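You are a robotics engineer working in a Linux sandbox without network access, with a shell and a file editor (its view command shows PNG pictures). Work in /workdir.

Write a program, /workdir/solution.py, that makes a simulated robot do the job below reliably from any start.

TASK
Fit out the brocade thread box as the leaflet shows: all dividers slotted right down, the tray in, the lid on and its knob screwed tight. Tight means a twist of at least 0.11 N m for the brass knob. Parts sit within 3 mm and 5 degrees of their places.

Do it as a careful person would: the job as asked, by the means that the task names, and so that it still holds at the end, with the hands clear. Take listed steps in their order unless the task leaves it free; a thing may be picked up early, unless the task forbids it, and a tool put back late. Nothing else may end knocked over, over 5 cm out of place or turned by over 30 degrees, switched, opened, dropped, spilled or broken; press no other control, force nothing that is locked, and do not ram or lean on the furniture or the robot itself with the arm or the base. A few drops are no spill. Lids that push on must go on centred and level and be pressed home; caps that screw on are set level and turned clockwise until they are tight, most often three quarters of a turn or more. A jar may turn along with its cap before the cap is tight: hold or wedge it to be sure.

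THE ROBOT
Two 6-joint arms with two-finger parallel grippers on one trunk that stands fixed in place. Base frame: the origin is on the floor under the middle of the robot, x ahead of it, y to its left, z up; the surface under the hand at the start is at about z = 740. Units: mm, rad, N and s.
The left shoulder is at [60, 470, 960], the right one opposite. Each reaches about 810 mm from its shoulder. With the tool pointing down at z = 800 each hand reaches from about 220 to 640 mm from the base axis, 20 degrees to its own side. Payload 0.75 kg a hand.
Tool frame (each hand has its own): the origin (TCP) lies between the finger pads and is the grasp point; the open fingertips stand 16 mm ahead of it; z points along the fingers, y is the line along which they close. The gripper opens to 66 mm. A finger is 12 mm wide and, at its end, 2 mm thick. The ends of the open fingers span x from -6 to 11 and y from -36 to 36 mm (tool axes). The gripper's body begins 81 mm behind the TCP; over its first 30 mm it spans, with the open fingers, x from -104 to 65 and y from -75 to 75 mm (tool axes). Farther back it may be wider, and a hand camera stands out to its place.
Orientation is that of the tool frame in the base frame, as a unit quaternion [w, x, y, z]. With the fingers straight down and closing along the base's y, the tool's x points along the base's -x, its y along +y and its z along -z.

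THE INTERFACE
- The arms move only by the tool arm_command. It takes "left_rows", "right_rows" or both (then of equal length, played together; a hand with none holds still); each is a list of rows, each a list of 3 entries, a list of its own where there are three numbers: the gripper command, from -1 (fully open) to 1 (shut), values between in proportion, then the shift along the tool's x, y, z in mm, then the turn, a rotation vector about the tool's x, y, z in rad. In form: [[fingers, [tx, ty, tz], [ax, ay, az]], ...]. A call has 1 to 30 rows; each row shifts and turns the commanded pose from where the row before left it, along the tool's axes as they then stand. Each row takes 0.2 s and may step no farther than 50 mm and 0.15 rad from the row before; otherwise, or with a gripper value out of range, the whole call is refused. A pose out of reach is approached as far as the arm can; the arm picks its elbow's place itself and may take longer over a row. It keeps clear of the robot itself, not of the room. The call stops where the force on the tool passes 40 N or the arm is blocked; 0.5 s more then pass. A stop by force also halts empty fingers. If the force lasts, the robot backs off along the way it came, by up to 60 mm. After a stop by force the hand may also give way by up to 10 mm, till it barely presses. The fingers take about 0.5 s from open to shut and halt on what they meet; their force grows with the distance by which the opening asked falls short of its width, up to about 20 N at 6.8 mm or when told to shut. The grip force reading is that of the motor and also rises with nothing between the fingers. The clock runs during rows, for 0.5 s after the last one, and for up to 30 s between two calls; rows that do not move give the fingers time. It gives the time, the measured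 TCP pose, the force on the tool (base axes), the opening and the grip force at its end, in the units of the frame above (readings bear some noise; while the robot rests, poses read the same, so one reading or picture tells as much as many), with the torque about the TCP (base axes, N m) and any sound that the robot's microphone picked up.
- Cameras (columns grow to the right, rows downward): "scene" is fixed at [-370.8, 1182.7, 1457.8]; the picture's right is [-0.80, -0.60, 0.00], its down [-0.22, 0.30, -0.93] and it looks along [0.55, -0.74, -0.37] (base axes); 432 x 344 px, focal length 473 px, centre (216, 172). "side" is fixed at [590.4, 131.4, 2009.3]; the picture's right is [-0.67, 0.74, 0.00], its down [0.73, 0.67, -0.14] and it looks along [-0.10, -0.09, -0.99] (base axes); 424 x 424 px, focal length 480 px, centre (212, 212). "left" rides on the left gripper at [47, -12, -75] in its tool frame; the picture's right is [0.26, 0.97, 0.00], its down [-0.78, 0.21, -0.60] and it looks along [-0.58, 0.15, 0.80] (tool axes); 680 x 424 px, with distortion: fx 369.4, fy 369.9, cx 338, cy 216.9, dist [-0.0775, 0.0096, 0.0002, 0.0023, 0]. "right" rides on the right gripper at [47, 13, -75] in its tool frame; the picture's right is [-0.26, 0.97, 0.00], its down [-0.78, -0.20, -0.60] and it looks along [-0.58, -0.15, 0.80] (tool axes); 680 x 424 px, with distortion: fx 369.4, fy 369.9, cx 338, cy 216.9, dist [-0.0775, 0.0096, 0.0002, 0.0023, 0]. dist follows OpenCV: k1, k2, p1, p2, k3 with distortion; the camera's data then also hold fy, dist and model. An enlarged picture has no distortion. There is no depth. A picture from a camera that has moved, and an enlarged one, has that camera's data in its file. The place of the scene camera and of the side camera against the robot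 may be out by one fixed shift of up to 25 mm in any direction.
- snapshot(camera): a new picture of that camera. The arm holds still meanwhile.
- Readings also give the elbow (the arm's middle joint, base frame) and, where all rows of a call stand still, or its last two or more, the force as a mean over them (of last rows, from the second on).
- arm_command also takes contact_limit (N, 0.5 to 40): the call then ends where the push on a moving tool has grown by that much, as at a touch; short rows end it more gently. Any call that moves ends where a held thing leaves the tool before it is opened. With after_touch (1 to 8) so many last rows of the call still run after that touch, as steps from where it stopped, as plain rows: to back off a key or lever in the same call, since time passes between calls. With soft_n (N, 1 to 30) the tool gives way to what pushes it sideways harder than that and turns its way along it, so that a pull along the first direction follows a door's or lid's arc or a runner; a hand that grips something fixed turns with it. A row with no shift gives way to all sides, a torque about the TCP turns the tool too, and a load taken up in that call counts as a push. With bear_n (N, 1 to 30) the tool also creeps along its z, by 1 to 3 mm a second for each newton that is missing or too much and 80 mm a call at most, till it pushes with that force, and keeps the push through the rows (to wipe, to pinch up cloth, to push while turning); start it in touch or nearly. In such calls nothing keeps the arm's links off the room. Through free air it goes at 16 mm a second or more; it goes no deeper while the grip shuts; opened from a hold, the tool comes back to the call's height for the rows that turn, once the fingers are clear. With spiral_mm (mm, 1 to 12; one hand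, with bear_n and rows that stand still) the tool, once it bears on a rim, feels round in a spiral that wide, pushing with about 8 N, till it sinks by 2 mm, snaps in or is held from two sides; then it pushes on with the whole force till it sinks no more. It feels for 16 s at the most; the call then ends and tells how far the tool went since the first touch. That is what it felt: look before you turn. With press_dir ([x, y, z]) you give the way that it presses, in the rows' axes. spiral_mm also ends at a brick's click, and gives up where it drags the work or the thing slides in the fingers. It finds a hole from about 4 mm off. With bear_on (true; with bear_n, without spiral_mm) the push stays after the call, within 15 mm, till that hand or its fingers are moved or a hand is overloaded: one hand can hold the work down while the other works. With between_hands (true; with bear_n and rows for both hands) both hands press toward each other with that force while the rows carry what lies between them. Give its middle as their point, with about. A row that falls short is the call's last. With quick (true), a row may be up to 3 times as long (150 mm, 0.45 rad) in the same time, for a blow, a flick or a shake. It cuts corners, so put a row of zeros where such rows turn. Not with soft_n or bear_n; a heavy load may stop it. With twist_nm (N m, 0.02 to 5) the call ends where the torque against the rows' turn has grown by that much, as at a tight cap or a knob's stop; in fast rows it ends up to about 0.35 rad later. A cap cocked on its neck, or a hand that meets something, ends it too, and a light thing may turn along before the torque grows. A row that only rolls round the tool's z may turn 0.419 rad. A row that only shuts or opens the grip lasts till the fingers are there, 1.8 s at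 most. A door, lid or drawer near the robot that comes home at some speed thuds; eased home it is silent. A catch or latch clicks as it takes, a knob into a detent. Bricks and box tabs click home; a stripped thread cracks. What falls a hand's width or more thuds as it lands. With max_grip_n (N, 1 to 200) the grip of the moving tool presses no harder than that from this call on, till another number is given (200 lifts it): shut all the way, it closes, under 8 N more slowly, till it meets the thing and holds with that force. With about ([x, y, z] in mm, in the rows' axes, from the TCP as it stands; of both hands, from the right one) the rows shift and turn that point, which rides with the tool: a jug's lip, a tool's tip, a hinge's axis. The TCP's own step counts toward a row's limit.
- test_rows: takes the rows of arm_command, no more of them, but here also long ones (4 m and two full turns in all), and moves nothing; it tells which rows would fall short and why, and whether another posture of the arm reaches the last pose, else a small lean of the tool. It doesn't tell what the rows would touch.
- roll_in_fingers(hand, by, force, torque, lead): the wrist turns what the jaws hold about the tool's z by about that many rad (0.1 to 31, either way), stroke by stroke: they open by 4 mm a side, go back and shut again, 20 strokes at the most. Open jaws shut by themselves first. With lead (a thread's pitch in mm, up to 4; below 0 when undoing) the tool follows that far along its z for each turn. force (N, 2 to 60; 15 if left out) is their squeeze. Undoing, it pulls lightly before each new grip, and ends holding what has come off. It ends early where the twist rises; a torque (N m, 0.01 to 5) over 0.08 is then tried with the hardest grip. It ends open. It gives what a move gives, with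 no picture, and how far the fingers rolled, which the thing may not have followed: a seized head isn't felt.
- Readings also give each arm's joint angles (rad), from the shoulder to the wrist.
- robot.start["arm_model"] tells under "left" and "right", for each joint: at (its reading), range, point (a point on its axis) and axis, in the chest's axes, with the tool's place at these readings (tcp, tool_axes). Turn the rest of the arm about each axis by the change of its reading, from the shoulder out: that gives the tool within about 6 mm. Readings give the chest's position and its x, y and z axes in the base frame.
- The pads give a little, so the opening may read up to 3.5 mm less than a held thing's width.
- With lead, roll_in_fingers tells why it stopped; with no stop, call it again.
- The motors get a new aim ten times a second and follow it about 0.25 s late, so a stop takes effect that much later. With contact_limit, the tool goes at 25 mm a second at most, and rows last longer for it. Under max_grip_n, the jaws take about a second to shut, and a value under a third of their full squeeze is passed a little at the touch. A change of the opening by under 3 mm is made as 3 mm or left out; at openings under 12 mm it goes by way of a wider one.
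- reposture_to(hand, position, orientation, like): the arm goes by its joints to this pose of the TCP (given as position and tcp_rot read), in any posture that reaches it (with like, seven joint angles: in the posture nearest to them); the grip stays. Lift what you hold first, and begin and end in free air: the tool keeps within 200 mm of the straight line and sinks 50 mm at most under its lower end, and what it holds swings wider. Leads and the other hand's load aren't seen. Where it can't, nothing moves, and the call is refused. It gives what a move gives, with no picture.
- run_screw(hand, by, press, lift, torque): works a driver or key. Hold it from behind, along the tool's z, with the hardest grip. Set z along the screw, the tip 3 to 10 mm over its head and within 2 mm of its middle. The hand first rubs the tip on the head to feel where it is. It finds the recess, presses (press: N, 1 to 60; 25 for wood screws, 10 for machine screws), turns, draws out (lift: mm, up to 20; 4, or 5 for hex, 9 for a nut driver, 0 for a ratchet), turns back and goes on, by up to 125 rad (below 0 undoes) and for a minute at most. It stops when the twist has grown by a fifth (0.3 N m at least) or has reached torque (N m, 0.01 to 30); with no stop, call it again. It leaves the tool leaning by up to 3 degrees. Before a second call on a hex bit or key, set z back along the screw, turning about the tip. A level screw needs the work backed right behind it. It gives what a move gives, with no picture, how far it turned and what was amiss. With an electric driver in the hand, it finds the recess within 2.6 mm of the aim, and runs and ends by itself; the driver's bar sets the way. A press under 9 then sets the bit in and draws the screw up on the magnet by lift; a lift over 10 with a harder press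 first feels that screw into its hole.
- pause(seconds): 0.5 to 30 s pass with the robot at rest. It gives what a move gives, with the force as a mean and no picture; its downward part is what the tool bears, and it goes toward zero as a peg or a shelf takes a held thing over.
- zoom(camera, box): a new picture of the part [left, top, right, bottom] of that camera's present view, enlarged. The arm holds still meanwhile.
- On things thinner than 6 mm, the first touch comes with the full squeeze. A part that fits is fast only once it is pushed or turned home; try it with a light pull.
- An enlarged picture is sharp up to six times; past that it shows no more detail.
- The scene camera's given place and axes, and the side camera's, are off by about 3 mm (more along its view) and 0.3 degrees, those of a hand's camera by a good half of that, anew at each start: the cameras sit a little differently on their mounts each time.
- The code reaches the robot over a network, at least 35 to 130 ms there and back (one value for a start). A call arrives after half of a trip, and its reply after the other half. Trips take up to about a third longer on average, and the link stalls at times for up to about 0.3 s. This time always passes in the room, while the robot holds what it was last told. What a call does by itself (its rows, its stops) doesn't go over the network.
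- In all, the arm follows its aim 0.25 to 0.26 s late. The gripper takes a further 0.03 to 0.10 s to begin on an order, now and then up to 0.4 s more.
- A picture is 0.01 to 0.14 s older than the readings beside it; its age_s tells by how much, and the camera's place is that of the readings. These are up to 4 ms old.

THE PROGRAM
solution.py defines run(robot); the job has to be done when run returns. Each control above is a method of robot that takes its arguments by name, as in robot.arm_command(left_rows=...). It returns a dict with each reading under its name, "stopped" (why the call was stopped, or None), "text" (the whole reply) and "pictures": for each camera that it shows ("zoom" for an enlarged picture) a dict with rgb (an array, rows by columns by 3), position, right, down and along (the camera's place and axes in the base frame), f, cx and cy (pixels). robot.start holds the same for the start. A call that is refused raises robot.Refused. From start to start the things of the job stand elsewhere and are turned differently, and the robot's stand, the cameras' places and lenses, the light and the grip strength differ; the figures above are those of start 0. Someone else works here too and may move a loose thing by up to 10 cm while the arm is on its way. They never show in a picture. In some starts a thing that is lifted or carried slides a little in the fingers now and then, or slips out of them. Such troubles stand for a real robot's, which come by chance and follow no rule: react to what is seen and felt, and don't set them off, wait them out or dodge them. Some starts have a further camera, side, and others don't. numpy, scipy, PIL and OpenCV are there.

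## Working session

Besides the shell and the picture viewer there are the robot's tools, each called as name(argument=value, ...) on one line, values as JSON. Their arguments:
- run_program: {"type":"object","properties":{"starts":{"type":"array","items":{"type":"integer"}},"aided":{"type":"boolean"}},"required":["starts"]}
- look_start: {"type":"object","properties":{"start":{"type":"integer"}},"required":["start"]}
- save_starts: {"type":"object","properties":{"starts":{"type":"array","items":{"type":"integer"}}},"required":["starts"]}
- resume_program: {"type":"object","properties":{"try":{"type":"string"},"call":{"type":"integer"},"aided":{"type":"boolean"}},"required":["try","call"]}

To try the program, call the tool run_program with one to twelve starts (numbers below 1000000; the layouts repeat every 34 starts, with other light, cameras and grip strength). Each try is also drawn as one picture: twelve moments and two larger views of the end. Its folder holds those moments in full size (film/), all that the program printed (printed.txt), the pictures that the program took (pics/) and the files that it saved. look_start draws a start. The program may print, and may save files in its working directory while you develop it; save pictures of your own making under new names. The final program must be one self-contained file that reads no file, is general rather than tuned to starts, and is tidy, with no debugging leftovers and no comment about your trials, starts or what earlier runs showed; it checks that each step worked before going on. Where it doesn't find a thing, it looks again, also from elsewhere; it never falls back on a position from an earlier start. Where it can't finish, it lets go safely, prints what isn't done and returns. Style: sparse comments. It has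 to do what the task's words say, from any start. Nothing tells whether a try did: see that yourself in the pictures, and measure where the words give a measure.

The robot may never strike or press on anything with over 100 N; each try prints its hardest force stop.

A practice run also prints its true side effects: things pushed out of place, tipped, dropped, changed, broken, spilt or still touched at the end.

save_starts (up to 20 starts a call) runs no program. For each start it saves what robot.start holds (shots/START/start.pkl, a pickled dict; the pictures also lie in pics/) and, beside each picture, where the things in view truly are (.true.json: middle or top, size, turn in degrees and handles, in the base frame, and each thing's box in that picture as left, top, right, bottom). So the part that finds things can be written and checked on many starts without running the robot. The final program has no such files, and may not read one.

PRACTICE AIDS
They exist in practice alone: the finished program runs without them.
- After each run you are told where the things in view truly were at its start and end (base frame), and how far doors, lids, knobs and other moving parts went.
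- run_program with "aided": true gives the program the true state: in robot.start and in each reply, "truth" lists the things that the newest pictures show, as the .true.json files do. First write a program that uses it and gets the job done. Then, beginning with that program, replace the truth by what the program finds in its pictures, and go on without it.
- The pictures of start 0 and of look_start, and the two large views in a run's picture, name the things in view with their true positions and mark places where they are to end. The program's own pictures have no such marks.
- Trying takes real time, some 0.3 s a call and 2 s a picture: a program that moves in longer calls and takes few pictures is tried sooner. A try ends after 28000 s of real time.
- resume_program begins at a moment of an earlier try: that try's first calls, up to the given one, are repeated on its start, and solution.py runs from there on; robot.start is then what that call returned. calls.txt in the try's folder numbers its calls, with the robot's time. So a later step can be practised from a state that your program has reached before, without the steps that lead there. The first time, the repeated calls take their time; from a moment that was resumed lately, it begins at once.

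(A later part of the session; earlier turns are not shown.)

run_program(starts=[1000,1001,1002,1003,1004,1005,1006,1007,1008,1009])

```text
start 1000: the program ran to its end; ended at 1530 s after 773 calls; force stops 0; side effects: none; picture: runs/051_start1000/film.png
truly, at the start (base frame, mm): low divider middle [465.0, 300.0, 757.0], turned -90.0 degrees; cross divider middle [505.0, 300.0, 766.0], turned -90.0 degrees; low divider middle [545.0, 300.0, 757.0], turned -90.0 degrees; cross divider middle [585.0, 300.0, 766.0], turned -90.0 degrees; long divider middle [625.0, 300.0, 766.0], turned -90.0 degrees; low divider middle [665.0, 300.0, 757.0], turned -90.0 degrees; cross divider middle [705.0, 300.0, 766.0], turned -90.0 degrees; long divider middle [745.0, 300.0, 766.0], turned -90.0 degrees; lift-out tray middle [492.0, -235.0, 759.0], turned 88.0 degrees; brocade lid middle [695.0, -220.0, 768.0], turned -92.0 degrees; brass knob middle [459.0, -69.0, 755.0], turned -18.0 degrees; brocade thread box middle [625.0, 40.0, 785.0], turned -90.0 degrees; cartonnage board middle [605.0, 40.0, 749.0], turned -90.0 degrees
truly, at the end (base frame, mm): low divider middle [462.0, 35.0, 804.0], turned -5.0 degrees; cross divider middle [463.0, 34.0, 770.0], turned -5.0 degrees; low divider middle [466.0, 82.0, 804.0], turned -5.0 degrees; cross divider middle [467.0, 81.0, 770.0], turned -5.0 degrees; long divider middle [445.0, 83.0, 770.0], turned -95.0 degrees; low divider middle [470.0, 128.0, 804.0], turned -5.0 degrees; cross divider middle [471.0, 128.0, 770.0], turned -5.0 degrees; long divider middle [488.0, 80.0, 770.0], turned -95.0 degrees; lift-out tray middle [466.0, 82.0, 803.0], turned 85.0 degrees; brocade lid middle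 [468.0, 81.0, 828.0], turned -95.0 degrees; brass knob middle [468.0, 81.0, 838.0], turned -168.0 degrees
All parts are fitted and the knob is tight.

start 1001: the program ran to its end; ended at 1477 s after 738 calls; force stops 0; side effects: none; picture: runs/051_start1001/film.png
truly, at the start (base frame, mm): low divider middle [465.0, 300.0, 757.0], turned -90.0 degrees; cross divider middle [505.0, 300.0, 766.0], turned -90.0 degrees; low divider middle [545.0, 300.0, 757.0], turned -90.0 degrees; cross divider middle [585.0, 300.0, 766.0], turned -90.0 degrees; long divider middle [625.0, 300.0, 766.0], turned -90.0 degrees; low divider middle [665.0, 300.0, 757.0], turned -90.0 degrees; cross divider middle [705.0, 300.0, 766.0], turned -90.0 degrees; long divider middle [745.0, 300.0, 766.0], turned -90.0 degrees; lift-out tray middle [495.0, -316.0, 759.0], turned 90.0 degrees; brocade lid middle [695.0, -220.0, 768.0], turned -92.0 degrees; brass knob middle [453.0, -65.0, 755.0], turned 70.0 degrees; brocade thread box middle [625.0, 40.0, 785.0], turned -90.0 degrees; cartonnage board middle [605.0, 40.0, 749.0], turned -90.0 degrees
truly, at the end (base frame, mm): low divider middle [452.0, 51.0, 804.0], turned -12.0 degrees; cross divider middle [452.0, 53.0, 770.0], turned -11.0 degrees; low divider middle [461.0, 98.0, 804.0], turned -12.0 degrees; cross divider middle [461.0, 98.0, 770.0], turned -11.0 degrees; long divider middle [440.0, 103.0, 770.0], turned -102.0 degrees; low divider middle [471.0, 143.0, 805.0], turned -11.0 degrees; cross divider middle [471.0, 145.0, 770.0], turned -11.0 degrees; long divider middle [482.0, 94.0, 770.0], turned -102.0 degrees; lift-out tray middle [461.0, 98.0, 803.0], turned 78.0 degrees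; brocade lid middle [462.0, 99.0, 828.0], turned -102.0 degrees; brass knob middle [462.0, 99.0, 838.0], turned 31.0 degrees
All parts are fitted and the knob is tight.

start 1002: the program ran to its end; ended at 1499 s after 730 calls; force stops 0; side effects: none; picture: runs/051_start1002/film.png
truly, at the start (base frame, mm): low divider middle [415.0, 250.0, 757.0], turned -90.0 degrees; cross divider middle [455.0, 250.0, 766.0], turned -90.0 degrees; low divider middle [495.0, 250.0, 757.0], turned -90.0 degrees; cross divider middle [535.0, 250.0, 766.0], turned -90.0 degrees; long divider middle [575.0, 250.0, 766.0], turned -90.0 degrees; low divider middle [615.0, 250.0, 757.0], turned -90.0 degrees; cross divider middle [655.0, 250.0, 766.0], turned -90.0 degrees; long divider middle [695.0, 250.0, 766.0], turned -90.0 degrees; lift-out tray middle [448.0, -307.0, 759.0], turned 66.0 degrees; brocade lid middle [645.0, -270.0, 768.0], turned -92.0 degrees; brass knob middle [402.0, -36.0, 755.0], turned -104.0 degrees; brocade thread box middle [575.0, -10.0, 785.0], turned -90.0 degrees; cartonnage board middle [555.0, -10.0, 749.0], turned -90.0 degrees
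truly, at the end (base frame, mm): low divider middle [417.0, -28.0, 804.0], turned -26.0 degrees; cross divider middle [415.0, -28.0, 770.0], turned -24.0 degrees; low divider middle [436.0, 15.0, 804.0], turned -25.0 degrees; cross divider middle [435.0, 15.0, 770.0], turned -25.0 degrees; long divider middle [415.0, 23.0, 770.0], turned -114.0 degrees; low divider middle [456.0, 58.0, 804.0], turned -25.0 degrees; cross divider middle [454.0, 57.0, 770.0], turned -25.0 degrees; long divider middle [454.0, 6.0, 770.0], turned -114.0 degrees; lift-out tray middle [436.0, 15.0, 803.0], turned 66.0 degrees; brocade lid middle [436.0, 15.0, 828.0], turned -115.0 degrees; brass knob middle [436.0, 15.0, 838.0], turned 126.0 degrees
All parts are fitted and the knob is tight.

start 1003: the program ran to its end; ended at 1027 s after 522 calls; force stops 0; side effects: none; picture: runs/051_start1003/film.png
truly, at the start (base frame, mm): low divider middle [415.0, 350.0, 757.0], turned -90.0 degrees; cross divider middle [455.0, 350.0, 766.0], turned -90.0 degrees; low divider middle [495.0, 350.0, 757.0], turned -90.0 degrees; cross divider middle [535.0, 350.0, 766.0], turned -90.0 degrees; long divider middle [575.0, 350.0, 766.0], turned -90.0 degrees; low divider middle [615.0, 350.0, 757.0], turned -90.0 degrees; cross divider middle [655.0, 350.0, 766.0], turned -90.0 degrees; long divider middle [695.0, 350.0, 766.0], turned -90.0 degrees; lift-out tray middle [451.0, -165.0, 759.0], turned -176.0 degrees; brocade lid middle [645.0, -170.0, 768.0], turned -92.0 degrees; brass knob middle [393.0, 8.0, 755.0], turned 88.0 degrees; brocade thread box middle [575.0, 90.0, 785.0], turned -90.0 degrees; cartonnage board middle [555.0, 90.0, 749.0], turned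 -90.0 degrees
truly, at the end (base frame, mm): low divider middle [422.0, 356.0, 756.0], turned -90.0 degrees; cross divider middle [409.0, -4.0, 770.0], turned -24.0 degrees; low divider middle [429.0, 39.0, 804.0], turned -24.0 degrees; cross divider middle [428.0, 39.0, 770.0], turned -24.0 degrees; long divider middle [408.0, 48.0, 770.0], turned -114.0 degrees; low divider middle [448.0, 82.0, 804.0], turned -24.0 degrees; cross divider middle [447.0, 82.0, 770.0], turned -24.0 degrees; long divider middle [447.0, 30.0, 770.0], turned -114.0 degrees; lift-out tray middle [429.0, 39.0, 803.0], turned -114.0 degrees; brocade lid middle [644.0, -169.0, 768.0], turned -92.0 degrees; brass knob middle [429.0, 238.0, 755.0], turned 82.0 degrees
Looking for the low again: a part slipped out of the left hand.
Stopped: a low divider is lost
Not fitted: low, lid, knob

start 1004: the program ran to its end; ended at 1406 s after 713 calls; force stops 0; side effects: none; picture: runs/051_start1004/film.png
truly, at the start (base frame, mm): low divider middle [365.0, 300.0, 757.0], turned -90.0 degrees; cross divider middle [405.0, 300.0, 766.0], turned -90.0 degrees; low divider middle [445.0, 300.0, 757.0], turned -90.0 degrees; cross divider middle [485.0, 300.0, 766.0], turned -90.0 degrees; long divider middle [525.0, 300.0, 766.0], turned -90.0 degrees; low divider middle [565.0, 300.0, 757.0], turned -90.0 degrees; cross divider middle [605.0, 300.0, 766.0], turned -90.0 degrees; long divider middle [645.0, 300.0, 766.0], turned -90.0 degrees; lift-out tray middle [401.0, -206.0, 759.0], turned 76.0 degrees; brocade lid middle [595.0, -220.0, 768.0], turned -92.0 degrees; brass knob middle [358.0, -42.0, 755.0], turned -19.0 degrees; brocade thread box middle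 [525.0, 40.0, 785.0], turned -90.0 degrees; cartonnage board middle [505.0, 40.0, 749.0], turned -90.0 degrees
truly, at the end (base frame, mm): low divider middle [383.0, -27.0, 805.0], turned 170.0 degrees; cross divider middle [381.0, -28.0, 770.0], turned 171.0 degrees; low divider middle [389.0, 19.0, 804.0], turned -9.0 degrees; cross divider middle [388.0, 19.0, 770.0], turned -9.0 degrees; long divider middle [367.0, 22.0, 770.0], turned -99.0 degrees; low divider middle [396.0, 66.0, 804.0], turned -9.0 degrees; cross divider middle [395.0, 65.0, 770.0], turned -9.0 degrees; long divider middle [409.0, 15.0, 770.0], turned -99.0 degrees; lift-out tray middle [389.0, 20.0, 803.0], turned 81.0 degrees; brocade lid middle [389.0, 19.0, 828.0], turned -99.0 degrees; brass knob middle [389.0, 19.0, 838.0], turned 94.0 degrees
All parts are fitted and the knob is tight.

start 1005: the program ran to its end; ended at 1550 s after 764 calls; force stops 0; side effects: none; picture: runs/051_start1005/film.png
truly, at the start (base frame, mm): low divider middle [365.0, 300.0, 757.0], turned -90.0 degrees; cross divider middle [405.0, 300.0, 766.0], turned -90.0 degrees; low divider middle [445.0, 300.0, 757.0], turned -90.0 degrees; cross divider middle [485.0, 300.0, 766.0], turned -90.0 degrees; long divider middle [525.0, 300.0, 766.0], turned -90.0 degrees; low divider middle [565.0, 300.0, 757.0], turned -90.0 degrees; cross divider middle [605.0, 300.0, 766.0], turned -90.0 degrees; long divider middle [645.0, 300.0, 766.0], turned -90.0 degrees; lift-out tray middle [402.0, -247.0, 759.0], turned -11.0 degrees; brocade lid middle [595.0, -220.0, 768.0], turned -92.0 degrees; brass knob middle [363.0, -25.0, 755.0], turned -70.0 degrees; brocade thread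 box middle [525.0, 40.0, 785.0], turned -90.0 degrees; cartonnage board middle [505.0, 40.0, 749.0], turned -90.0 degrees
truly, at the end (base frame, mm): low divider middle [361.0, -46.0, 804.0], turned 151.0 degrees; cross divider middle [362.0, -46.0, 770.0], turned -31.0 degrees; low divider middle [384.0, -5.0, 804.0], turned -31.0 degrees; cross divider middle [385.0, -5.0, 770.0], turned -31.0 degrees; long divider middle [367.0, 6.0, 770.0], turned -120.0 degrees; low divider middle [408.0, 36.0, 804.0], turned -30.0 degrees; cross divider middle [409.0, 35.0, 770.0], turned -31.0 degrees; long divider middle [404.0, -16.0, 770.0], turned -120.0 degrees; lift-out tray middle [385.0, -5.0, 803.0], turned 60.0 degrees; brocade lid middle [386.0, -5.0, 828.0], turned -121.0 degrees; brass knob middle [386.0, -5.0, 838.0], turned 146.0 degrees
All parts are fitted and the knob is tight.

start 1006: the program ran to its end; ended at 1493 s after 730 calls; force stops 0; side effects: none; picture: runs/051_start1006/film.png
truly, at the start (base frame, mm): low divider middle [415.0, 350.0, 757.0], turned -90.0 degrees; cross divider middle [455.0, 350.0, 766.0], turned -90.0 degrees; low divider middle [495.0, 350.0, 757.0], turned -90.0 degrees; cross divider middle [535.0, 350.0, 766.0], turned -90.0 degrees; long divider middle [575.0, 350.0, 766.0], turned -90.0 degrees; low divider middle [615.0, 350.0, 757.0], turned -90.0 degrees; cross divider middle [655.0, 350.0, 766.0], turned -90.0 degrees; long divider middle [695.0, 350.0, 766.0], turned -90.0 degrees; lift-out tray middle [465.0, -170.0, 759.0], turned -87.0 degrees; brocade lid middle [645.0, -170.0, 768.0], turned -92.0 degrees; brass knob middle [414.0, -1.0, 755.0], turned -144.0 degrees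; brocade thread box middle [575.0, 90.0, 785.0], turned -90.0 degrees; cartonnage board middle [555.0, 90.0, 749.0], turned -90.0 degrees
truly, at the end (base frame, mm): low divider middle [405.0, 25.0, 804.0], turned 157.0 degrees; cross divider middle [405.0, 24.0, 770.0], turned -23.0 degrees; low divider middle [424.0, 68.0, 804.0], turned -24.0 degrees; cross divider middle [424.0, 68.0, 770.0], turned -23.0 degrees; long divider middle [404.0, 76.0, 770.0], turned -113.0 degrees; low divider middle [443.0, 111.0, 804.0], turned -23.0 degrees; cross divider middle [442.0, 111.0, 770.0], turned -23.0 degrees; long divider middle [444.0, 59.0, 770.0], turned -113.0 degrees; lift-out tray middle [424.0, 68.0, 803.0], turned -113.0 degrees; brocade lid middle [424.0, 67.0, 828.0], turned -114.0 degrees; brass knob middle [424.0, 67.0, 838.0], turned -24.0 degrees
All parts are fitted and the knob is tight.

start 1007: the program ran to its end; ended at 1460 s after 729 calls; force stops 0; side effects: none; picture: runs/051_start1007/film.png
truly, at the start (base frame, mm): low divider middle [415.0, 200.0, 757.0], turned -90.0 degrees; cross divider middle [455.0, 200.0, 766.0], turned -90.0 degrees; low divider middle [495.0, 200.0, 757.0], turned -90.0 degrees; cross divider middle [535.0, 200.0, 766.0], turned -90.0 degrees; long divider middle [575.0, 200.0, 766.0], turned -90.0 degrees; low divider middle [615.0, 200.0, 757.0], turned -90.0 degrees; cross divider middle [655.0, 200.0, 766.0], turned -90.0 degrees; long divider middle [695.0, 200.0, 766.0], turned -90.0 degrees; lift-out tray middle [465.0, -320.0, 759.0], turned -87.0 degrees; brocade lid middle [645.0, -320.0, 768.0], turned -92.0 degrees; brass knob middle [392.0, -135.0, 755.0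], turned 150.0 degrees; brocade thread box middle [575.0, -60.0, 785.0], turned -90.0 degrees; cartonnage board middle [555.0, -60.0, 749.0], turned -90.0 degrees
truly, at the end (base frame, mm): low divider middle [397.0, -43.0, 804.0], turned -24.0 degrees; cross divider middle [396.0, -42.0, 770.0], turned -25.0 degrees; low divider middle [416.0, 0.0, 804.0], turned -24.0 degrees; cross divider middle [415.0, 1.0, 770.0], turned -24.0 degrees; long divider middle [395.0, 10.0, 770.0], turned -114.0 degrees; low divider middle [435.0, 43.0, 804.0], turned -24.0 degrees; cross divider middle [434.0, 44.0, 770.0], turned -24.0 degrees; long divider middle [434.0, -8.0, 770.0], turned -114.0 degrees; lift-out tray middle [416.0, 1.0, 803.0], turned -114.0 degrees; brocade lid middle [415.0, 1.0, 828.0], turned -114.0 degrees; brass knob middle [415.0, 1.0, 838.0], turned -62.0 degrees
All parts are fitted and the knob is tight.

start 1008: the program ran to its end; ended at 1702 s after 847 calls; force stops 0; side effects: none; picture: runs/051_start1008/film.png
truly, at the start (base frame, mm): low divider middle [415.0, 300.0, 757.0], turned -90.0 degrees; cross divider middle [455.0, 300.0, 766.0], turned -90.0 degrees; low divider middle [495.0, 300.0, 757.0], turned -90.0 degrees; cross divider middle [535.0, 300.0, 766.0], turned -90.0 degrees; long divider middle [575.0, 300.0, 766.0], turned -90.0 degrees; low divider middle [615.0, 300.0, 757.0], turned -90.0 degrees; cross divider middle [655.0, 300.0, 766.0], turned -90.0 degrees; long divider middle [695.0, 300.0, 766.0], turned -90.0 degrees; lift-out tray middle [446.0, -261.0, 759.0], turned 99.0 degrees; brocade lid middle [645.0, -220.0, 768.0], turned -92.0 degrees; brass knob middle [408.0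, -35.0, 755.0], turned -90.0 degrees; brocade thread box middle [575.0, 40.0, 785.0], turned -90.0 degrees; cartonnage board middle [555.0, 40.0, 749.0], turned -90.0 degrees
truly, at the end (base frame, mm): low divider middle [402.0, -14.0, 804.0], turned -26.0 degrees; cross divider middle [402.0, -14.0, 770.0], turned -26.0 degrees; low divider middle [422.0, 28.0, 804.0], turned -26.0 degrees; cross divider middle [422.0, 28.0, 770.0], turned -26.0 degrees; long divider middle [403.0, 37.0, 770.0], turned -116.0 degrees; low divider middle [442.0, 70.0, 804.0], turned -25.0 degrees; cross divider middle [443.0, 70.0, 770.0], turned -26.0 degrees; long divider middle [441.0, 18.0, 770.0], turned -116.0 degrees; lift-out tray middle [422.0, 28.0, 803.0], turned 65.0 degrees; brocade lid middle [423.0, 28.0, 828.0], turned -116.0 degrees; brass knob middle [423.0, 28.0, 838.0], turned 16.0 degrees
All parts are fitted and the knob is tight.

start 1009: the program ran to its end; ended at 1351 s after 683 calls; force stops 0; side effects: none; picture: runs/051_start1009/film.png
truly, at the start (base frame, mm): low divider middle [315.0, 250.0, 757.0], turned -90.0 degrees; cross divider middle [355.0, 250.0, 766.0], turned -90.0 degrees; low divider middle [395.0, 250.0, 757.0], turned -90.0 degrees; cross divider middle [435.0, 250.0, 766.0], turned -90.0 degrees; long divider middle [475.0, 250.0, 766.0], turned -90.0 degrees; low divider middle [515.0, 250.0, 757.0], turned -90.0 degrees; cross divider middle [555.0, 250.0, 766.0], turned -90.0 degrees; long divider middle [595.0, 250.0, 766.0], turned -90.0 degrees; lift-out tray middle [333.0, -301.0, 759.0], turned -87.0 degrees; brocade lid middle [545.0, -270.0, 768.0], turned -92.0 degrees; brass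 knob middle [310.0, -74.0, 755.0], turned 2.0 degrees; brocade thread box middle [475.0, -10.0, 785.0], turned -90.0 degrees; cartonnage board middle [455.0, -10.0, 749.0], turned -90.0 degrees
truly, at the end (base frame, mm): low divider middle [320.0, -44.0, 804.0], turned -26.0 degrees; cross divider middle [319.0, -43.0, 770.0], turned -25.0 degrees; low divider middle [340.0, -2.0, 805.0], turned -25.0 degrees; cross divider middle [339.0, 0.0, 770.0], turned -26.0 degrees; long divider middle [320.0, 9.0, 770.0], turned -115.0 degrees; low divider middle [360.0, 41.0, 804.0], turned -25.0 degrees; cross divider middle [360.0, 43.0, 770.0], turned -26.0 degrees; long divider middle [359.0, -10.0, 770.0], turned -115.0 degrees; lift-out tray middle [340.0, -1.0, 803.0], turned 65.0 degrees; brocade lid middle [339.0, -1.0, 828.0], turned -116.0 degrees; brass knob middle [339.0, -1.0, 838.0], turned -164.0 degrees
All parts are fitted and the knob is tight.
```

```bash
cd /workdir; md5sum solution.py final_a.py; ls runs | tail -15; ls runs/051_start1003 runs/051_start1003/pics | head -80; cat runs/051_start1003/printed.txt
```

```text
7e686f09252e2997d174d7ae275febc0  solution.py
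7e686f09252e2997d174d7ae275febc0  final_a.py
049_start160
049_start161
049_start162
049_start163
050_start162
051_start1000
051_start1001
051_start1002
051_start1003
051_start1004
051_start1005
051_start1006
051_start1007
051_start1008
051_start1009
runs/051_start1003:
calls.txt
film
film.png
pics
printed.txt
solution.py

runs/051_start1003/pics:
000_left.json
000_left.png
000_right.json
000_right.png
000_scene.json
000_scene.png
000_side.json
000_side.png
005_left.json
005_left.png
008_left.json
008_left.png
012_left.json
012_left.png
017_right.json
017_right.png
020_right.json
020_right.png
024_right.json
024_right.png
029_left.json
029_left.png
033_left.json
033_left.png
037_left.json
037_left.png
041_left.json
041_left.png
045_left.json
045_left.png
049_left.json
049_left.png
052_left.json
052_left.png
056_left.json
056_left.png
060_left.json
060_left.png
065_right.json
065_right.png
069_right.json
069_right.png
073_right.json
073_right.png
077_right.json
077_right.png
080_right.json
080_right.png
084_right.json
084_right.png
088_right.json
088_right.png
091_right.json
091_right.png
096_left.json
096_left.png
100_left.json
100_left.png
104_right.json
104_right.png
107_right.json
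107_right.png
112_left.json
112_left.png
116_left.json
116_left.png
133_left.json
133_left.png
137_zoom.json
137_zoom.png
140_zoom.json
Looking for the low again: a part slipped out of the left hand.
Stopped: a low divider is lost
Not fitted: low, lid, knob
```

View /workdir/runs/051_start1003/film.png

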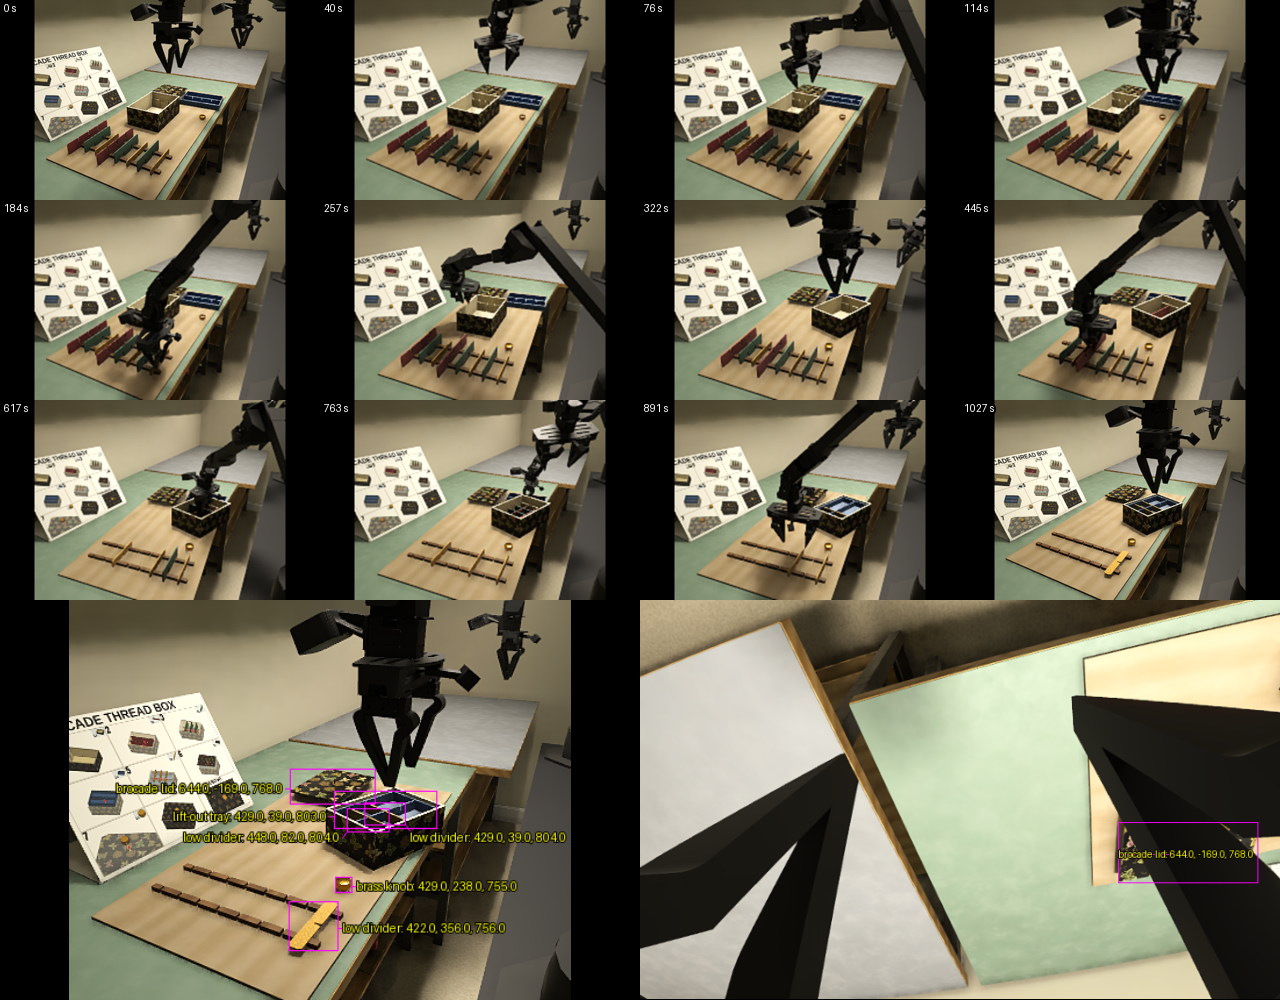

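```bash
cd /workdir; wc -l runs/051_start1003/calls.txt; tail -45 runs/051_start1003/calls.txt | cut -c1-260; ls runs/051_start1003/pics | grep png | tail -20; wc -l src/*.py
```

```text
522 runs/051_start1003/calls.txt
478 944.9 s arm_command
479 946.5 s arm_command
480 949.9 s arm_command
481 952.4 s arm_command
482 953.4 s arm_command
483 954.4 s arm_command
484 956.0 s arm_command
485 957.6 s arm_command
486 958.8 s pause
487 958.9 s zoom
488 962.3 s arm_command
489 963.5 s pause
490 963.5 s zoom
491 967.2 s arm_command
492 968.4 s pause
493 968.4 s zoom
494 969.6 s arm_command
495 972.8 s arm_command
496 975.6 s arm_command
497 978.2 s arm_command
498 981.1 s arm_command
499 982.1 s arm_command
500 984.7 s arm_command
501 986.5 s arm_command
502 989.7 s arm_command
503 990.7 s arm_command
504 995.7 s arm_command
505 996.9 s pause
506 996.9 s snapshot
507 998.9 s arm_command
508 1000.1 s pause
509 1000.2 s snapshot
510 1003.2 s arm_command
511 1004.2 s arm_command
512 1007.2 s arm_command
513 1009.7 s arm_command
514 1013.1 s arm_command
515 1014.1 s arm_command
516 1015.9 s arm_command
517 1017.6 s arm_command
518 1020.2 s arm_command
519 1021.6 s arm_command
520 1023.2 s arm_command
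521 1024.8 s arm_command
522 1027.1 s arm_command
421_zoom.png
426_zoom.png
429_zoom.png
436_right.png
444_zoom.png
448_zoom.png
458_zoom.png
464_zoom.png
469_zoom.png
472_zoom.png
485_zoom.png
500_zoom.png
503_zoom.png
507_zoom.png
520_zoom.png
541_zoom.png
544_zoom.png
547_zoom.png
561_left.png
564_left.png
  109 src/a_geom.py
  185 src/b_shapes.py
  271 src/c_vision.py
  286 src/d_arm.py
  298 src/e_cell.py
  436 src/f_hands.py
  375 src/g_job.py
 1960 total
```

```bash
cd /workdir; cat src/g_job.py
```

```text
# ---------------------------------------------------------------- the job

# The near end of the rack's outer rail, by which the board is drawn, and the radius at which its friction acts.
STUB, DRAG_RADIUS = np.array([RAILS_AT[0], -156., 3.]), 235.
# The room that the hands need between the box and other things.
ROOM = {'long': 22., 'cross': 22., 'low': 22., 'tray': 12., 'lid': 12., 'knob': 38., 'rack': 10.}


def turns_of(kind, seat):
    n = 8 if kind == 'knob' else 2
    return np.array([seat @ turned((0, 0, 0), 2 * np.pi * i / n) for i in range(n)])


class Job(Hands):
    """Brings the work within reach and fits the parts."""

    def __init__(self, robot):
        super().__init__(robot)
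        self.parts, self.drawn = [], []

    def base_of(self, part):
        return {'low': self.tray, 'knob': self.lid}.get(part.kind, self.box)

    def seats_in_box(self, part):
        """The poses that a part may have in the finished box."""
        base, seat = self.base_of(part), SEATS[part.kind][self.of_kind(part.kind).index(part)]
        return turns_of(part.kind, seat if base is self.box else SEATS[base.kind][0] @ seat)

    def efforts(self, kind, starts, ends, upright=False):
        """What it costs to take a part from a start to one of the ends, by [start,] arm, end and grasp."""
        grasps, costs = grasps_of(kind, upright)
        return np.stack([costs + arm.strain(starts[..., None, None, :, :] @ grasps, 30)
                         + arm.strain(ends[..., None, :, :] @ grasps, HOLDS[kind][4]) for arm in self.arms], -3)

    def barred(self, part, upright=False):
        """For each grasp, infinite if the hand would meet another thing on its way there, else zero."""
        _, depth, width, _, _ = HOLDS[part.hold]
        points = np.vstack([apply(t.T, t.shape.points) for t in self.things if t is not part and t.carrier is not part
                            and not (part.resting and part.kind in DIVIDERS and t.kind in (*DIVIDERS, 'rack'))])
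        if part is not self.lid:
            points = np.vstack([points, apply(self.lid.T, (LID[2] + STUD) * UP)])
        points = points[np.linalg.norm(points - part.p, axis=1) < 260]
        return np.array([np.inf if clashes(T, width + 14, points) or clashes(raised(T, depth + 40), OPEN, points) else 0
                         for T in part.T @ grasps_of(part.hold, upright)[0]])

    def choose(self, part, ends, upright=False):
        """The best arm, grasp and end for taking a part to one of the ends, or None."""
        costs = self.efforts(part.hold, part.T, ends, upright) + self.barred(part, upright)
        grasps = grasps_of(part.hold, upright)[0]
        for index in np.argsort(costs, axis=None)[:np.isfinite(costs).sum()]:
            a, end, g = np.unravel_index(index, costs.shape)
            arm, T, U = self.arms[a], part.T @ grasps[g], ends[end] @ grasps[g]
            if arm.can(T, U, *[arm.drawn_in(raised(V, 130)) for V in (T, U)]):
                log('=====', part.kind, arm.name, 'cost %.1f' % costs[a, end, g], 'lean %.0f' % (180 - tilt_of(grasps[g])))  #dev
                return arm, grasps[g], end
        return None

    def board_path(self, shift):
        """The poses that the rack goes through when its stub is drawn by that shift."""
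        path, n = [self.rack.T], int(np.linalg.norm(shift) / 40) + 1
        for _ in range(n):
            stub = apply(path[-1], STUB)
            r = stub - apply(path[-1], np.r_[BOARD.mean(0), STUB[2]])
            turn = np.cross(r, shift / n) / (DRAG_RADIUS ** 2 + r @ r)
            path.append(pose(shift / n) @ about(stub, turn) @ path[-1])
        return path

    def pick_cost(self, M):
        """How ill the parts would lie for the arms after a displacement M."""
        total = 0
        for part in self.parts:
            grasps, costs = grasps_of(part.hold)
            total += min((costs + arm.strain(M @ part.T @ grasps, 30)).min() for arm in self.arms)
        return total

    def draw_board(self):
        """Draws the board nearer if the parts on it are too far out."""
        home, shifts = self.rack.T, grid((-160, -40), (-15, 101), 20)
        paths = [(np.linalg.norm(shift) / 4 + 25, self.board_path(shift)) for shift in shifts]
        paths.sort(key=lambda o: o[0] + self.pick_cost(o[1][-1] @ inv(home)))
        options = []
        for cost, path in [(0, [home])] + paths:
            self.rack.put(path[-1])
            if np.isfinite(self.pick_cost(np.eye(4))):
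                options.append((cost + self.box_places()[0][0], path))
            if sum(np.isfinite(o[0]) for o in options) > 4:
                break
        self.rack.put(home)
        cost, path = min(options, key=lambda o: o[0], default=(0, [home]))
        log('draw', cost, [round(o[0]) for o in options if np.isfinite(o[0])], show(path[-1] @ inv(path[0])), apply(path[-1], STUB) - apply(path[0], STUB))  #dev
        if len(path) > 1:
            self.drawn = path
            self.move_board(path[1:])
            on_board = self.box.rel
            self.locate(self.box)
            self.rack.put(self.box.T @ inv(on_board))
            self.box.rel = on_board

    def move_board(self, path):
        grasp = pinch(STUB, np.pi / 2, 0)
        arm = self.nearer(self.rack.p)
        self.park(arm.mate)
        view = self.survey(arm, apply(self.rack.T, (0, -80, 0)), 0, 330)
        found = self.measure(view, self.rack, (3., 1.), (1., .3))
        if found.good(.45, 40):
            grasp = inv(self.rack.T) @ self.grounded(view, self.rack, found.T) @ grasp
        self.drag(arm, self.rack, grasp, RAIL[0], path)

    def locate(self, thing):
        """Measures a standing thing that has been moved."""
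        view = self.survey(self.nearer(thing.p), thing.p, 0, 400)
        found = self.measure(view, thing, (8., 4.), tries=4)
        if found.good(*SEARCH[thing.kind][3:5]):
            thing.put(self.grounded(view, thing, found.T))
        else:
            self.find(thing, [view])

    def fitting_costs(self, places):
        """What it costs to fit all parts with the box at each of these places."""
        total = np.zeros(len(places))
        for part in self.parts:
            open_ = np.isfinite(total)
            ends, upright = places[open_, None] @ self.seats_in_box(part), part is self.knob
            costs = self.efforts(part.hold, part.T, ends, upright).min((1, 2, 3))
            if part is self.knob:
                grasps = grasps_of('knob', True)[0]
                costs = np.min([costs] + [arm.strain(ends[:, :1] @ grasps, 30).min(1) + 30 for arm in self.arms], 0)
            total[open_] += costs
        return total

    def box_places(self):
        """The places that the box can be slid to, with their costs, best first; None stands for where it is."""
        box = self.box
        options = [(self.fitting_costs(box.T[None])[0], None)]
        shifts = grid((-260, -200), (30, 200), 12)
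        shifts = shifts[self.inside(box.p + shifts) > 45]
        for turn in np.radians([-24, -12, 0, 12, 24]):
            free, knob_free = np.ones((2, len(shifts)), bool)
            for share in (.25, .5, .75, 1):
                ghost = Thing('box', box.T @ turned((0, 0, 0), turn * share))
                for thing in self.things:
                    if thing is not box:
                        mask = knob_free if thing is self.knob else free
                        mask &= gap(ghost, thing, share * shifts) > (ROOM[thing.kind] if share == 1 else 6)
            places = shifted(ghost.T, shifts[free])
            costs = self.fitting_costs(places) + 20 + 20 * ~knob_free[free] + np.linalg.norm(shifts[free], axis=1) / 25
            options += zip(costs + abs(turn) * 12 + np.maximum(70 - self.inside(places[:, :3, 3]), 0) / 4, places)
        return sorted(options, key=lambda o: o[0])

    def wall_hold(self, to):
        """The best arm and grasp on a wall for sliding the box to that pose, or None."""
        way, options = unit(offset(self.box.T, to)[:3]), []
        for yaw, side, shift, lean in product(np.arange(4) * np.pi / 2, (1, -1), (0, -20, -40), (10, 22, 34)):
            along, out = rot([0, 0, yaw]).T[:2]
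            point = side * out * (BOX - WALL) / 2 + shift * along + (BOX[2] - 18) * UP
            grasp = pinch(point, yaw, lean)
            for arm in self.arms:
                cost = arm.strain(np.array([self.box.T, to]) @ grasp, 26).sum() + abs(np.cross(point, way)[2]) + lean / 2
                options += [(cost, arm, grasp)] if np.isfinite(cost) else []
        options.sort(key=lambda o: o[0])
        return next(((arm, grasp) for _, arm, grasp in options if arm.can(self.box.T @ grasp, to @ grasp)), None)

    def slide_box(self):
        """Slides the box to where both arms reach it; false if it is there already."""
        for cost, to in self.box_places():
            log('box place', cost, None if to is None else show(to))  #dev
            if not np.isfinite(cost):
                raise Trouble('there is no place for the box from which all parts are within reach')
            if to is None:
                return False
            if self.wall_hold(to):
                break
        knob, ghosts = self.knob, [Thing('box', between(self.box.T, to, s)) for s in np.linspace(0, 1, 7)]
        for hops in range(4):
            clear = min(gap(ghost, knob) for ghost in ghosts) > 5 and gap(ghosts[-1], knob) > ROOM['knob'] - 8
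            handy = np.isfinite(self.efforts('knob', knob.T, to @ self.seats_in_box(knob), True)).any()
            if clear and (handy or hops > 1):
                arm, grasp = self.wall_hold(to)
                self.park(arm.mate)
                self.drag(arm, self.box, grasp, WALL, [to])
                self.locate(self.box)
                return True
            self.retry(knob, lambda: self.set_aside(knob, ghosts))
        raise Trouble('the knob stays in the way of the box')

    def set_aside(self, part, boxes):
        """Moves a part to a spot clear of the boxes from which it can be fitted to the last, or toward such a spot."""
        spots = grid((200, -600), (820, 560), 15, self.floor)
        spots = spots[self.inside(spots) > (27 if part is self.knob else 45)]
        others = [t for t in self.things if t is not part and not t.done] + [self.rest]
        seats, upright = boxes[-1].T @ self.seats_in_box(part), part is self.knob
        fittings = seats[:, None] @ grasps_of(part.hold, upright)[0]
        fitters = [arm for arm in self.arms if np.isfinite(arm.strain(fittings, 30)).any()]
        options, barred, (grasps, leans) = [], self.barred(part), grasps_of(part.hold)
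        for turn in np.arange(8) * np.pi / 4:
            ghost = Thing(part.kind, turned((0, 0, 0), turn))
            room = np.min([gap(ghost, t, spots) - (25 if t is self.box else 0) for t in others], 0)
            free, places, room = spots[room > 12], shifted(ghost.T, spots[room > 12]), room[room > 12]
            later = self.efforts(part.hold, places, seats, upright).min((1, 2, 3))
            margin = np.min([gap(ghost, box, free) for box in boxes] + [gap(ghost, boxes[-1], free) - 25], 0)
            later[margin < 15] = np.inf
            later += np.maximum(40 - margin, 0) / 2
            for arm in fitters:
                leeway = gap(ghost, self.box, free + 90 * unit((arm.shoulder - free) * [1, 1, 0]))
                relay = 60 + (leans + arm.strain(places[:, None] @ grasps, 30)).min(1)
                later = np.where(leeway > 45, np.minimum(later, relay), later)
            costs = (self.efforts(part.hold, part.T, places) + barred).min((0, 2)) + later
            options += zip(costs + np.maximum(40 - room, 0) / 2, places)
        for cost, T in sorted(options, key=lambda o: o[0])[:40]:
            way = np.isfinite(cost) and self.choose(part, T[None])
            if way:
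                log('aside', cost, show(T))  #dev
                self.park(way[0].mate)
                self.take(way[0], part, way[1])
                self.set_down(way[0], part, T)
                return True
        raise Trouble(f'the {part.kind} is out of reach')

    def retry(self, part, attempt):
        """Repeats an attempt till it works, and looks for the part again whenever it was lost."""
        for _ in range(6):
            try:
                if attempt():
                    return
            except Lost as lost:
                log('LOST', lost)  #dev
                print(f'Looking for the {part.kind} again: {lost}.')
                self.recover(part)
        raise Trouble(f'the {part.kind} could not be fitted')

    def recover(self, part):
        if part.carrier is not self.rack:
            part.attach(self.rack)
        for arm in self.arms:
            if arm.T[2, 3] < CLEAR - 20:
                arm.grip(HOLDS[part.hold][2] + 14)
                self.leave(arm)
            arm.width = OPEN
        part.resting = True
        if part.kind in DIVIDERS:
            view = self.survey(self.nearer(part.p), part.p, 0, 380)
            found = self.measure(view, part, self.looseness(part, 6., 3.), tries=4)
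            if not found.good(.55, 40):
                raise Trouble(f'a {part.kind} divider is lost')
            part.put(self.grounded(view, part, found.T))
        else:
            self.find(part)

    def fit_part(self, part):
        base = self.base_of(part)
        taken = [t.p for t in self.of_kind(part.kind) if t.done and t is not part]
        free = [s for s in SEATS[part.kind] if all(np.linalg.norm(apply(base.T, s[:3, 3]) - p) > 15 for p in taken)]
        # The seats farthest from the watching hand come first, so that no divider hides the next.
        watcher = self.nearer(part.p).mate.shoulder
        seats = turns_of(part.kind, max(free, key=lambda s: np.linalg.norm(apply(base.T, s[:3, 3]) - watcher)))
        way = self.choose(part, base.T @ seats, part is self.knob)
        if way is None:
            if part.kind in DIVIDERS or part is self.lid:
                raise Trouble(f'the {part.kind} is out of reach')
            return not self.set_aside(part, [self.box])
        arm, grasp, i = way
        if part is self.knob:
            self.park(arm.mate)
        else:
            self.watch(arm.mate)
        self.take(arm, part, grasp)
        place = {'tray': self.lower_in, 'lid': self.put_lid, 'knob': self.screw_on}.get(part.kind, self.slot_in)
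        try:
            place(arm, part, base, seats[i])
        except Slipped:
            if part is self.knob or np.linalg.norm((part.p - apply(base.T, seats[i][:3, 3]))[:2]) > 15:
                raise
            self.let_go(arm, part, base, seats[i])
            self.leave(arm)
        part.done = part is self.knob or (self.lid_seated() if part is self.lid else self.seated(arm, part, seats[i]))
        return part.done

    def seated(self, arm, part, seat):
        """Looks whether a divider or the tray is right down: with the other hand's camera and, in doubt, with its own."""
        near, wide = spread([1, 1, 3], [1, 1, 2]), spread([3, 3, 12], [7, 7, 3])
        for eye, own in ((arm.mate, near), (arm, near), (arm, wide)):
            if eye is arm:
                self.survey(arm, self.box.p, 0, 330)
            part.rel = seat
            seen = self.sight(eye, part.carrier, part, own)
            miss = apply(inv(seat) @ part.rel, part.shape.corners) - part.shape.corners
            log('SEATED?', part.kind, seen, miss.min(0), miss.max(0))  #dev
            if seen and (miss < 3.5).all() and (miss > [-3.5, -3.5, -6]).all():
                part.rel = seat
                return True
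            if seen and eye is arm:
                return False
        raise Lost(f'the {part.kind} is not in its seat')

    def lid_seated(self):
        """Looks from both sides whether all corners of the lid are down."""
        box, lid = self.box, self.lid
        if lid.carrier is not box:
            return False
        seat = min(turns_of('lid', SEATS['lid'][0]), key=lambda s: abs(wrap(yaw_of(s) - yaw_of(lid.rel))))
        seen, places = [], []
        for eye in sorted(self.arms, key=lambda arm: arm is not self.watched):
            self.park(eye.mate)
            self.watch(eye, 50, 18)
            lid.rel = seat
            if self.sight(eye, box, lid, spread([1, 1, 3], [1.5, 1.5, .5])):
                seen.append(lid.rel)
            places.append(level(box.T, BOX[2]))
        box.put(between(*places, .5))
        if not seen:
            raise Lost('the lid is not on the box')
        heights = [(apply(T, lid.shape.corners) - apply(seat, lid.shape.corners))[:, 2].max() for T in seen]
        log('LID?', np.round(heights, 1), show(places[0]), show(places[1]))  #dev
        lid.done = np.mean(heights) < 4.3
        lid.rel = seat if lid.done else between(seen[0], seen[-1], .5)
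        return lid.done

    def work(self):
        self.look_around()
        self.parts = [t for kind in SEATS for t in self.of_kind(kind)]
        checkpoint(self, 'looked')  #dev
        self.arrange()

    def arrange(self):
        self.draw_board()
        for _ in range(3):
            if not self.slide_box():
                break
        if np.linalg.norm(self.box.p - self.places[0][:3, 3]) > 60:
            self.calibrate()
        self.finish()

    def finish(self):
        for part in self.parts:
            if not part.done:
                checkpoint(self, part.kind)  #dev
                self.retry(part, lambda: self.fit_part(part))
        self.lid.hold, self.lid.done = 'lid by knob', False
        self.retry(self.lid, lambda: self.lid_seated() or self.fit_part(self.lid))
        checkpoint(self, 'end')  #dev

    def free_hand(self, arm):
        for part in self.things:
            if part.carrier is arm and arm.load:
                self.set_down(arm, part, part.origin)
        if arm.T[2, 3] < CLEAR - 20:
            arm.grip(min(arm.opening + 11, OPEN))
            self.leave(arm)

    def tidy_up(self):
        """Lets go of everything, pushes the board back and takes the hands away."""
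        steps = [(self.free_hand, arm) for arm in self.arms]
        if self.drawn:
            steps.append((self.move_board, self.drawn[-2::-1]))
        for step, argument in steps + [(self.park, arm) for arm in self.arms]:
            try:
                step(argument)
            except Exception as trouble:
                log('TIDY', trouble)  #dev
                print('While tidying up:', trouble)


def run(robot):
    job = Job(robot)
    try:
        job.work()
    except Exception as trouble:
        log(_tb.format_exc())  #dev
        print('Stopped:', trouble)
    job.tidy_up()
    leans(job, 'tidied')  #dev
    left = [part.kind for part in job.parts if not part.done] if job.parts else list(SEATS)
    print('Not fitted: ' + ', '.join(left) if left else 'All parts are fitted and the knob is tight.')
```

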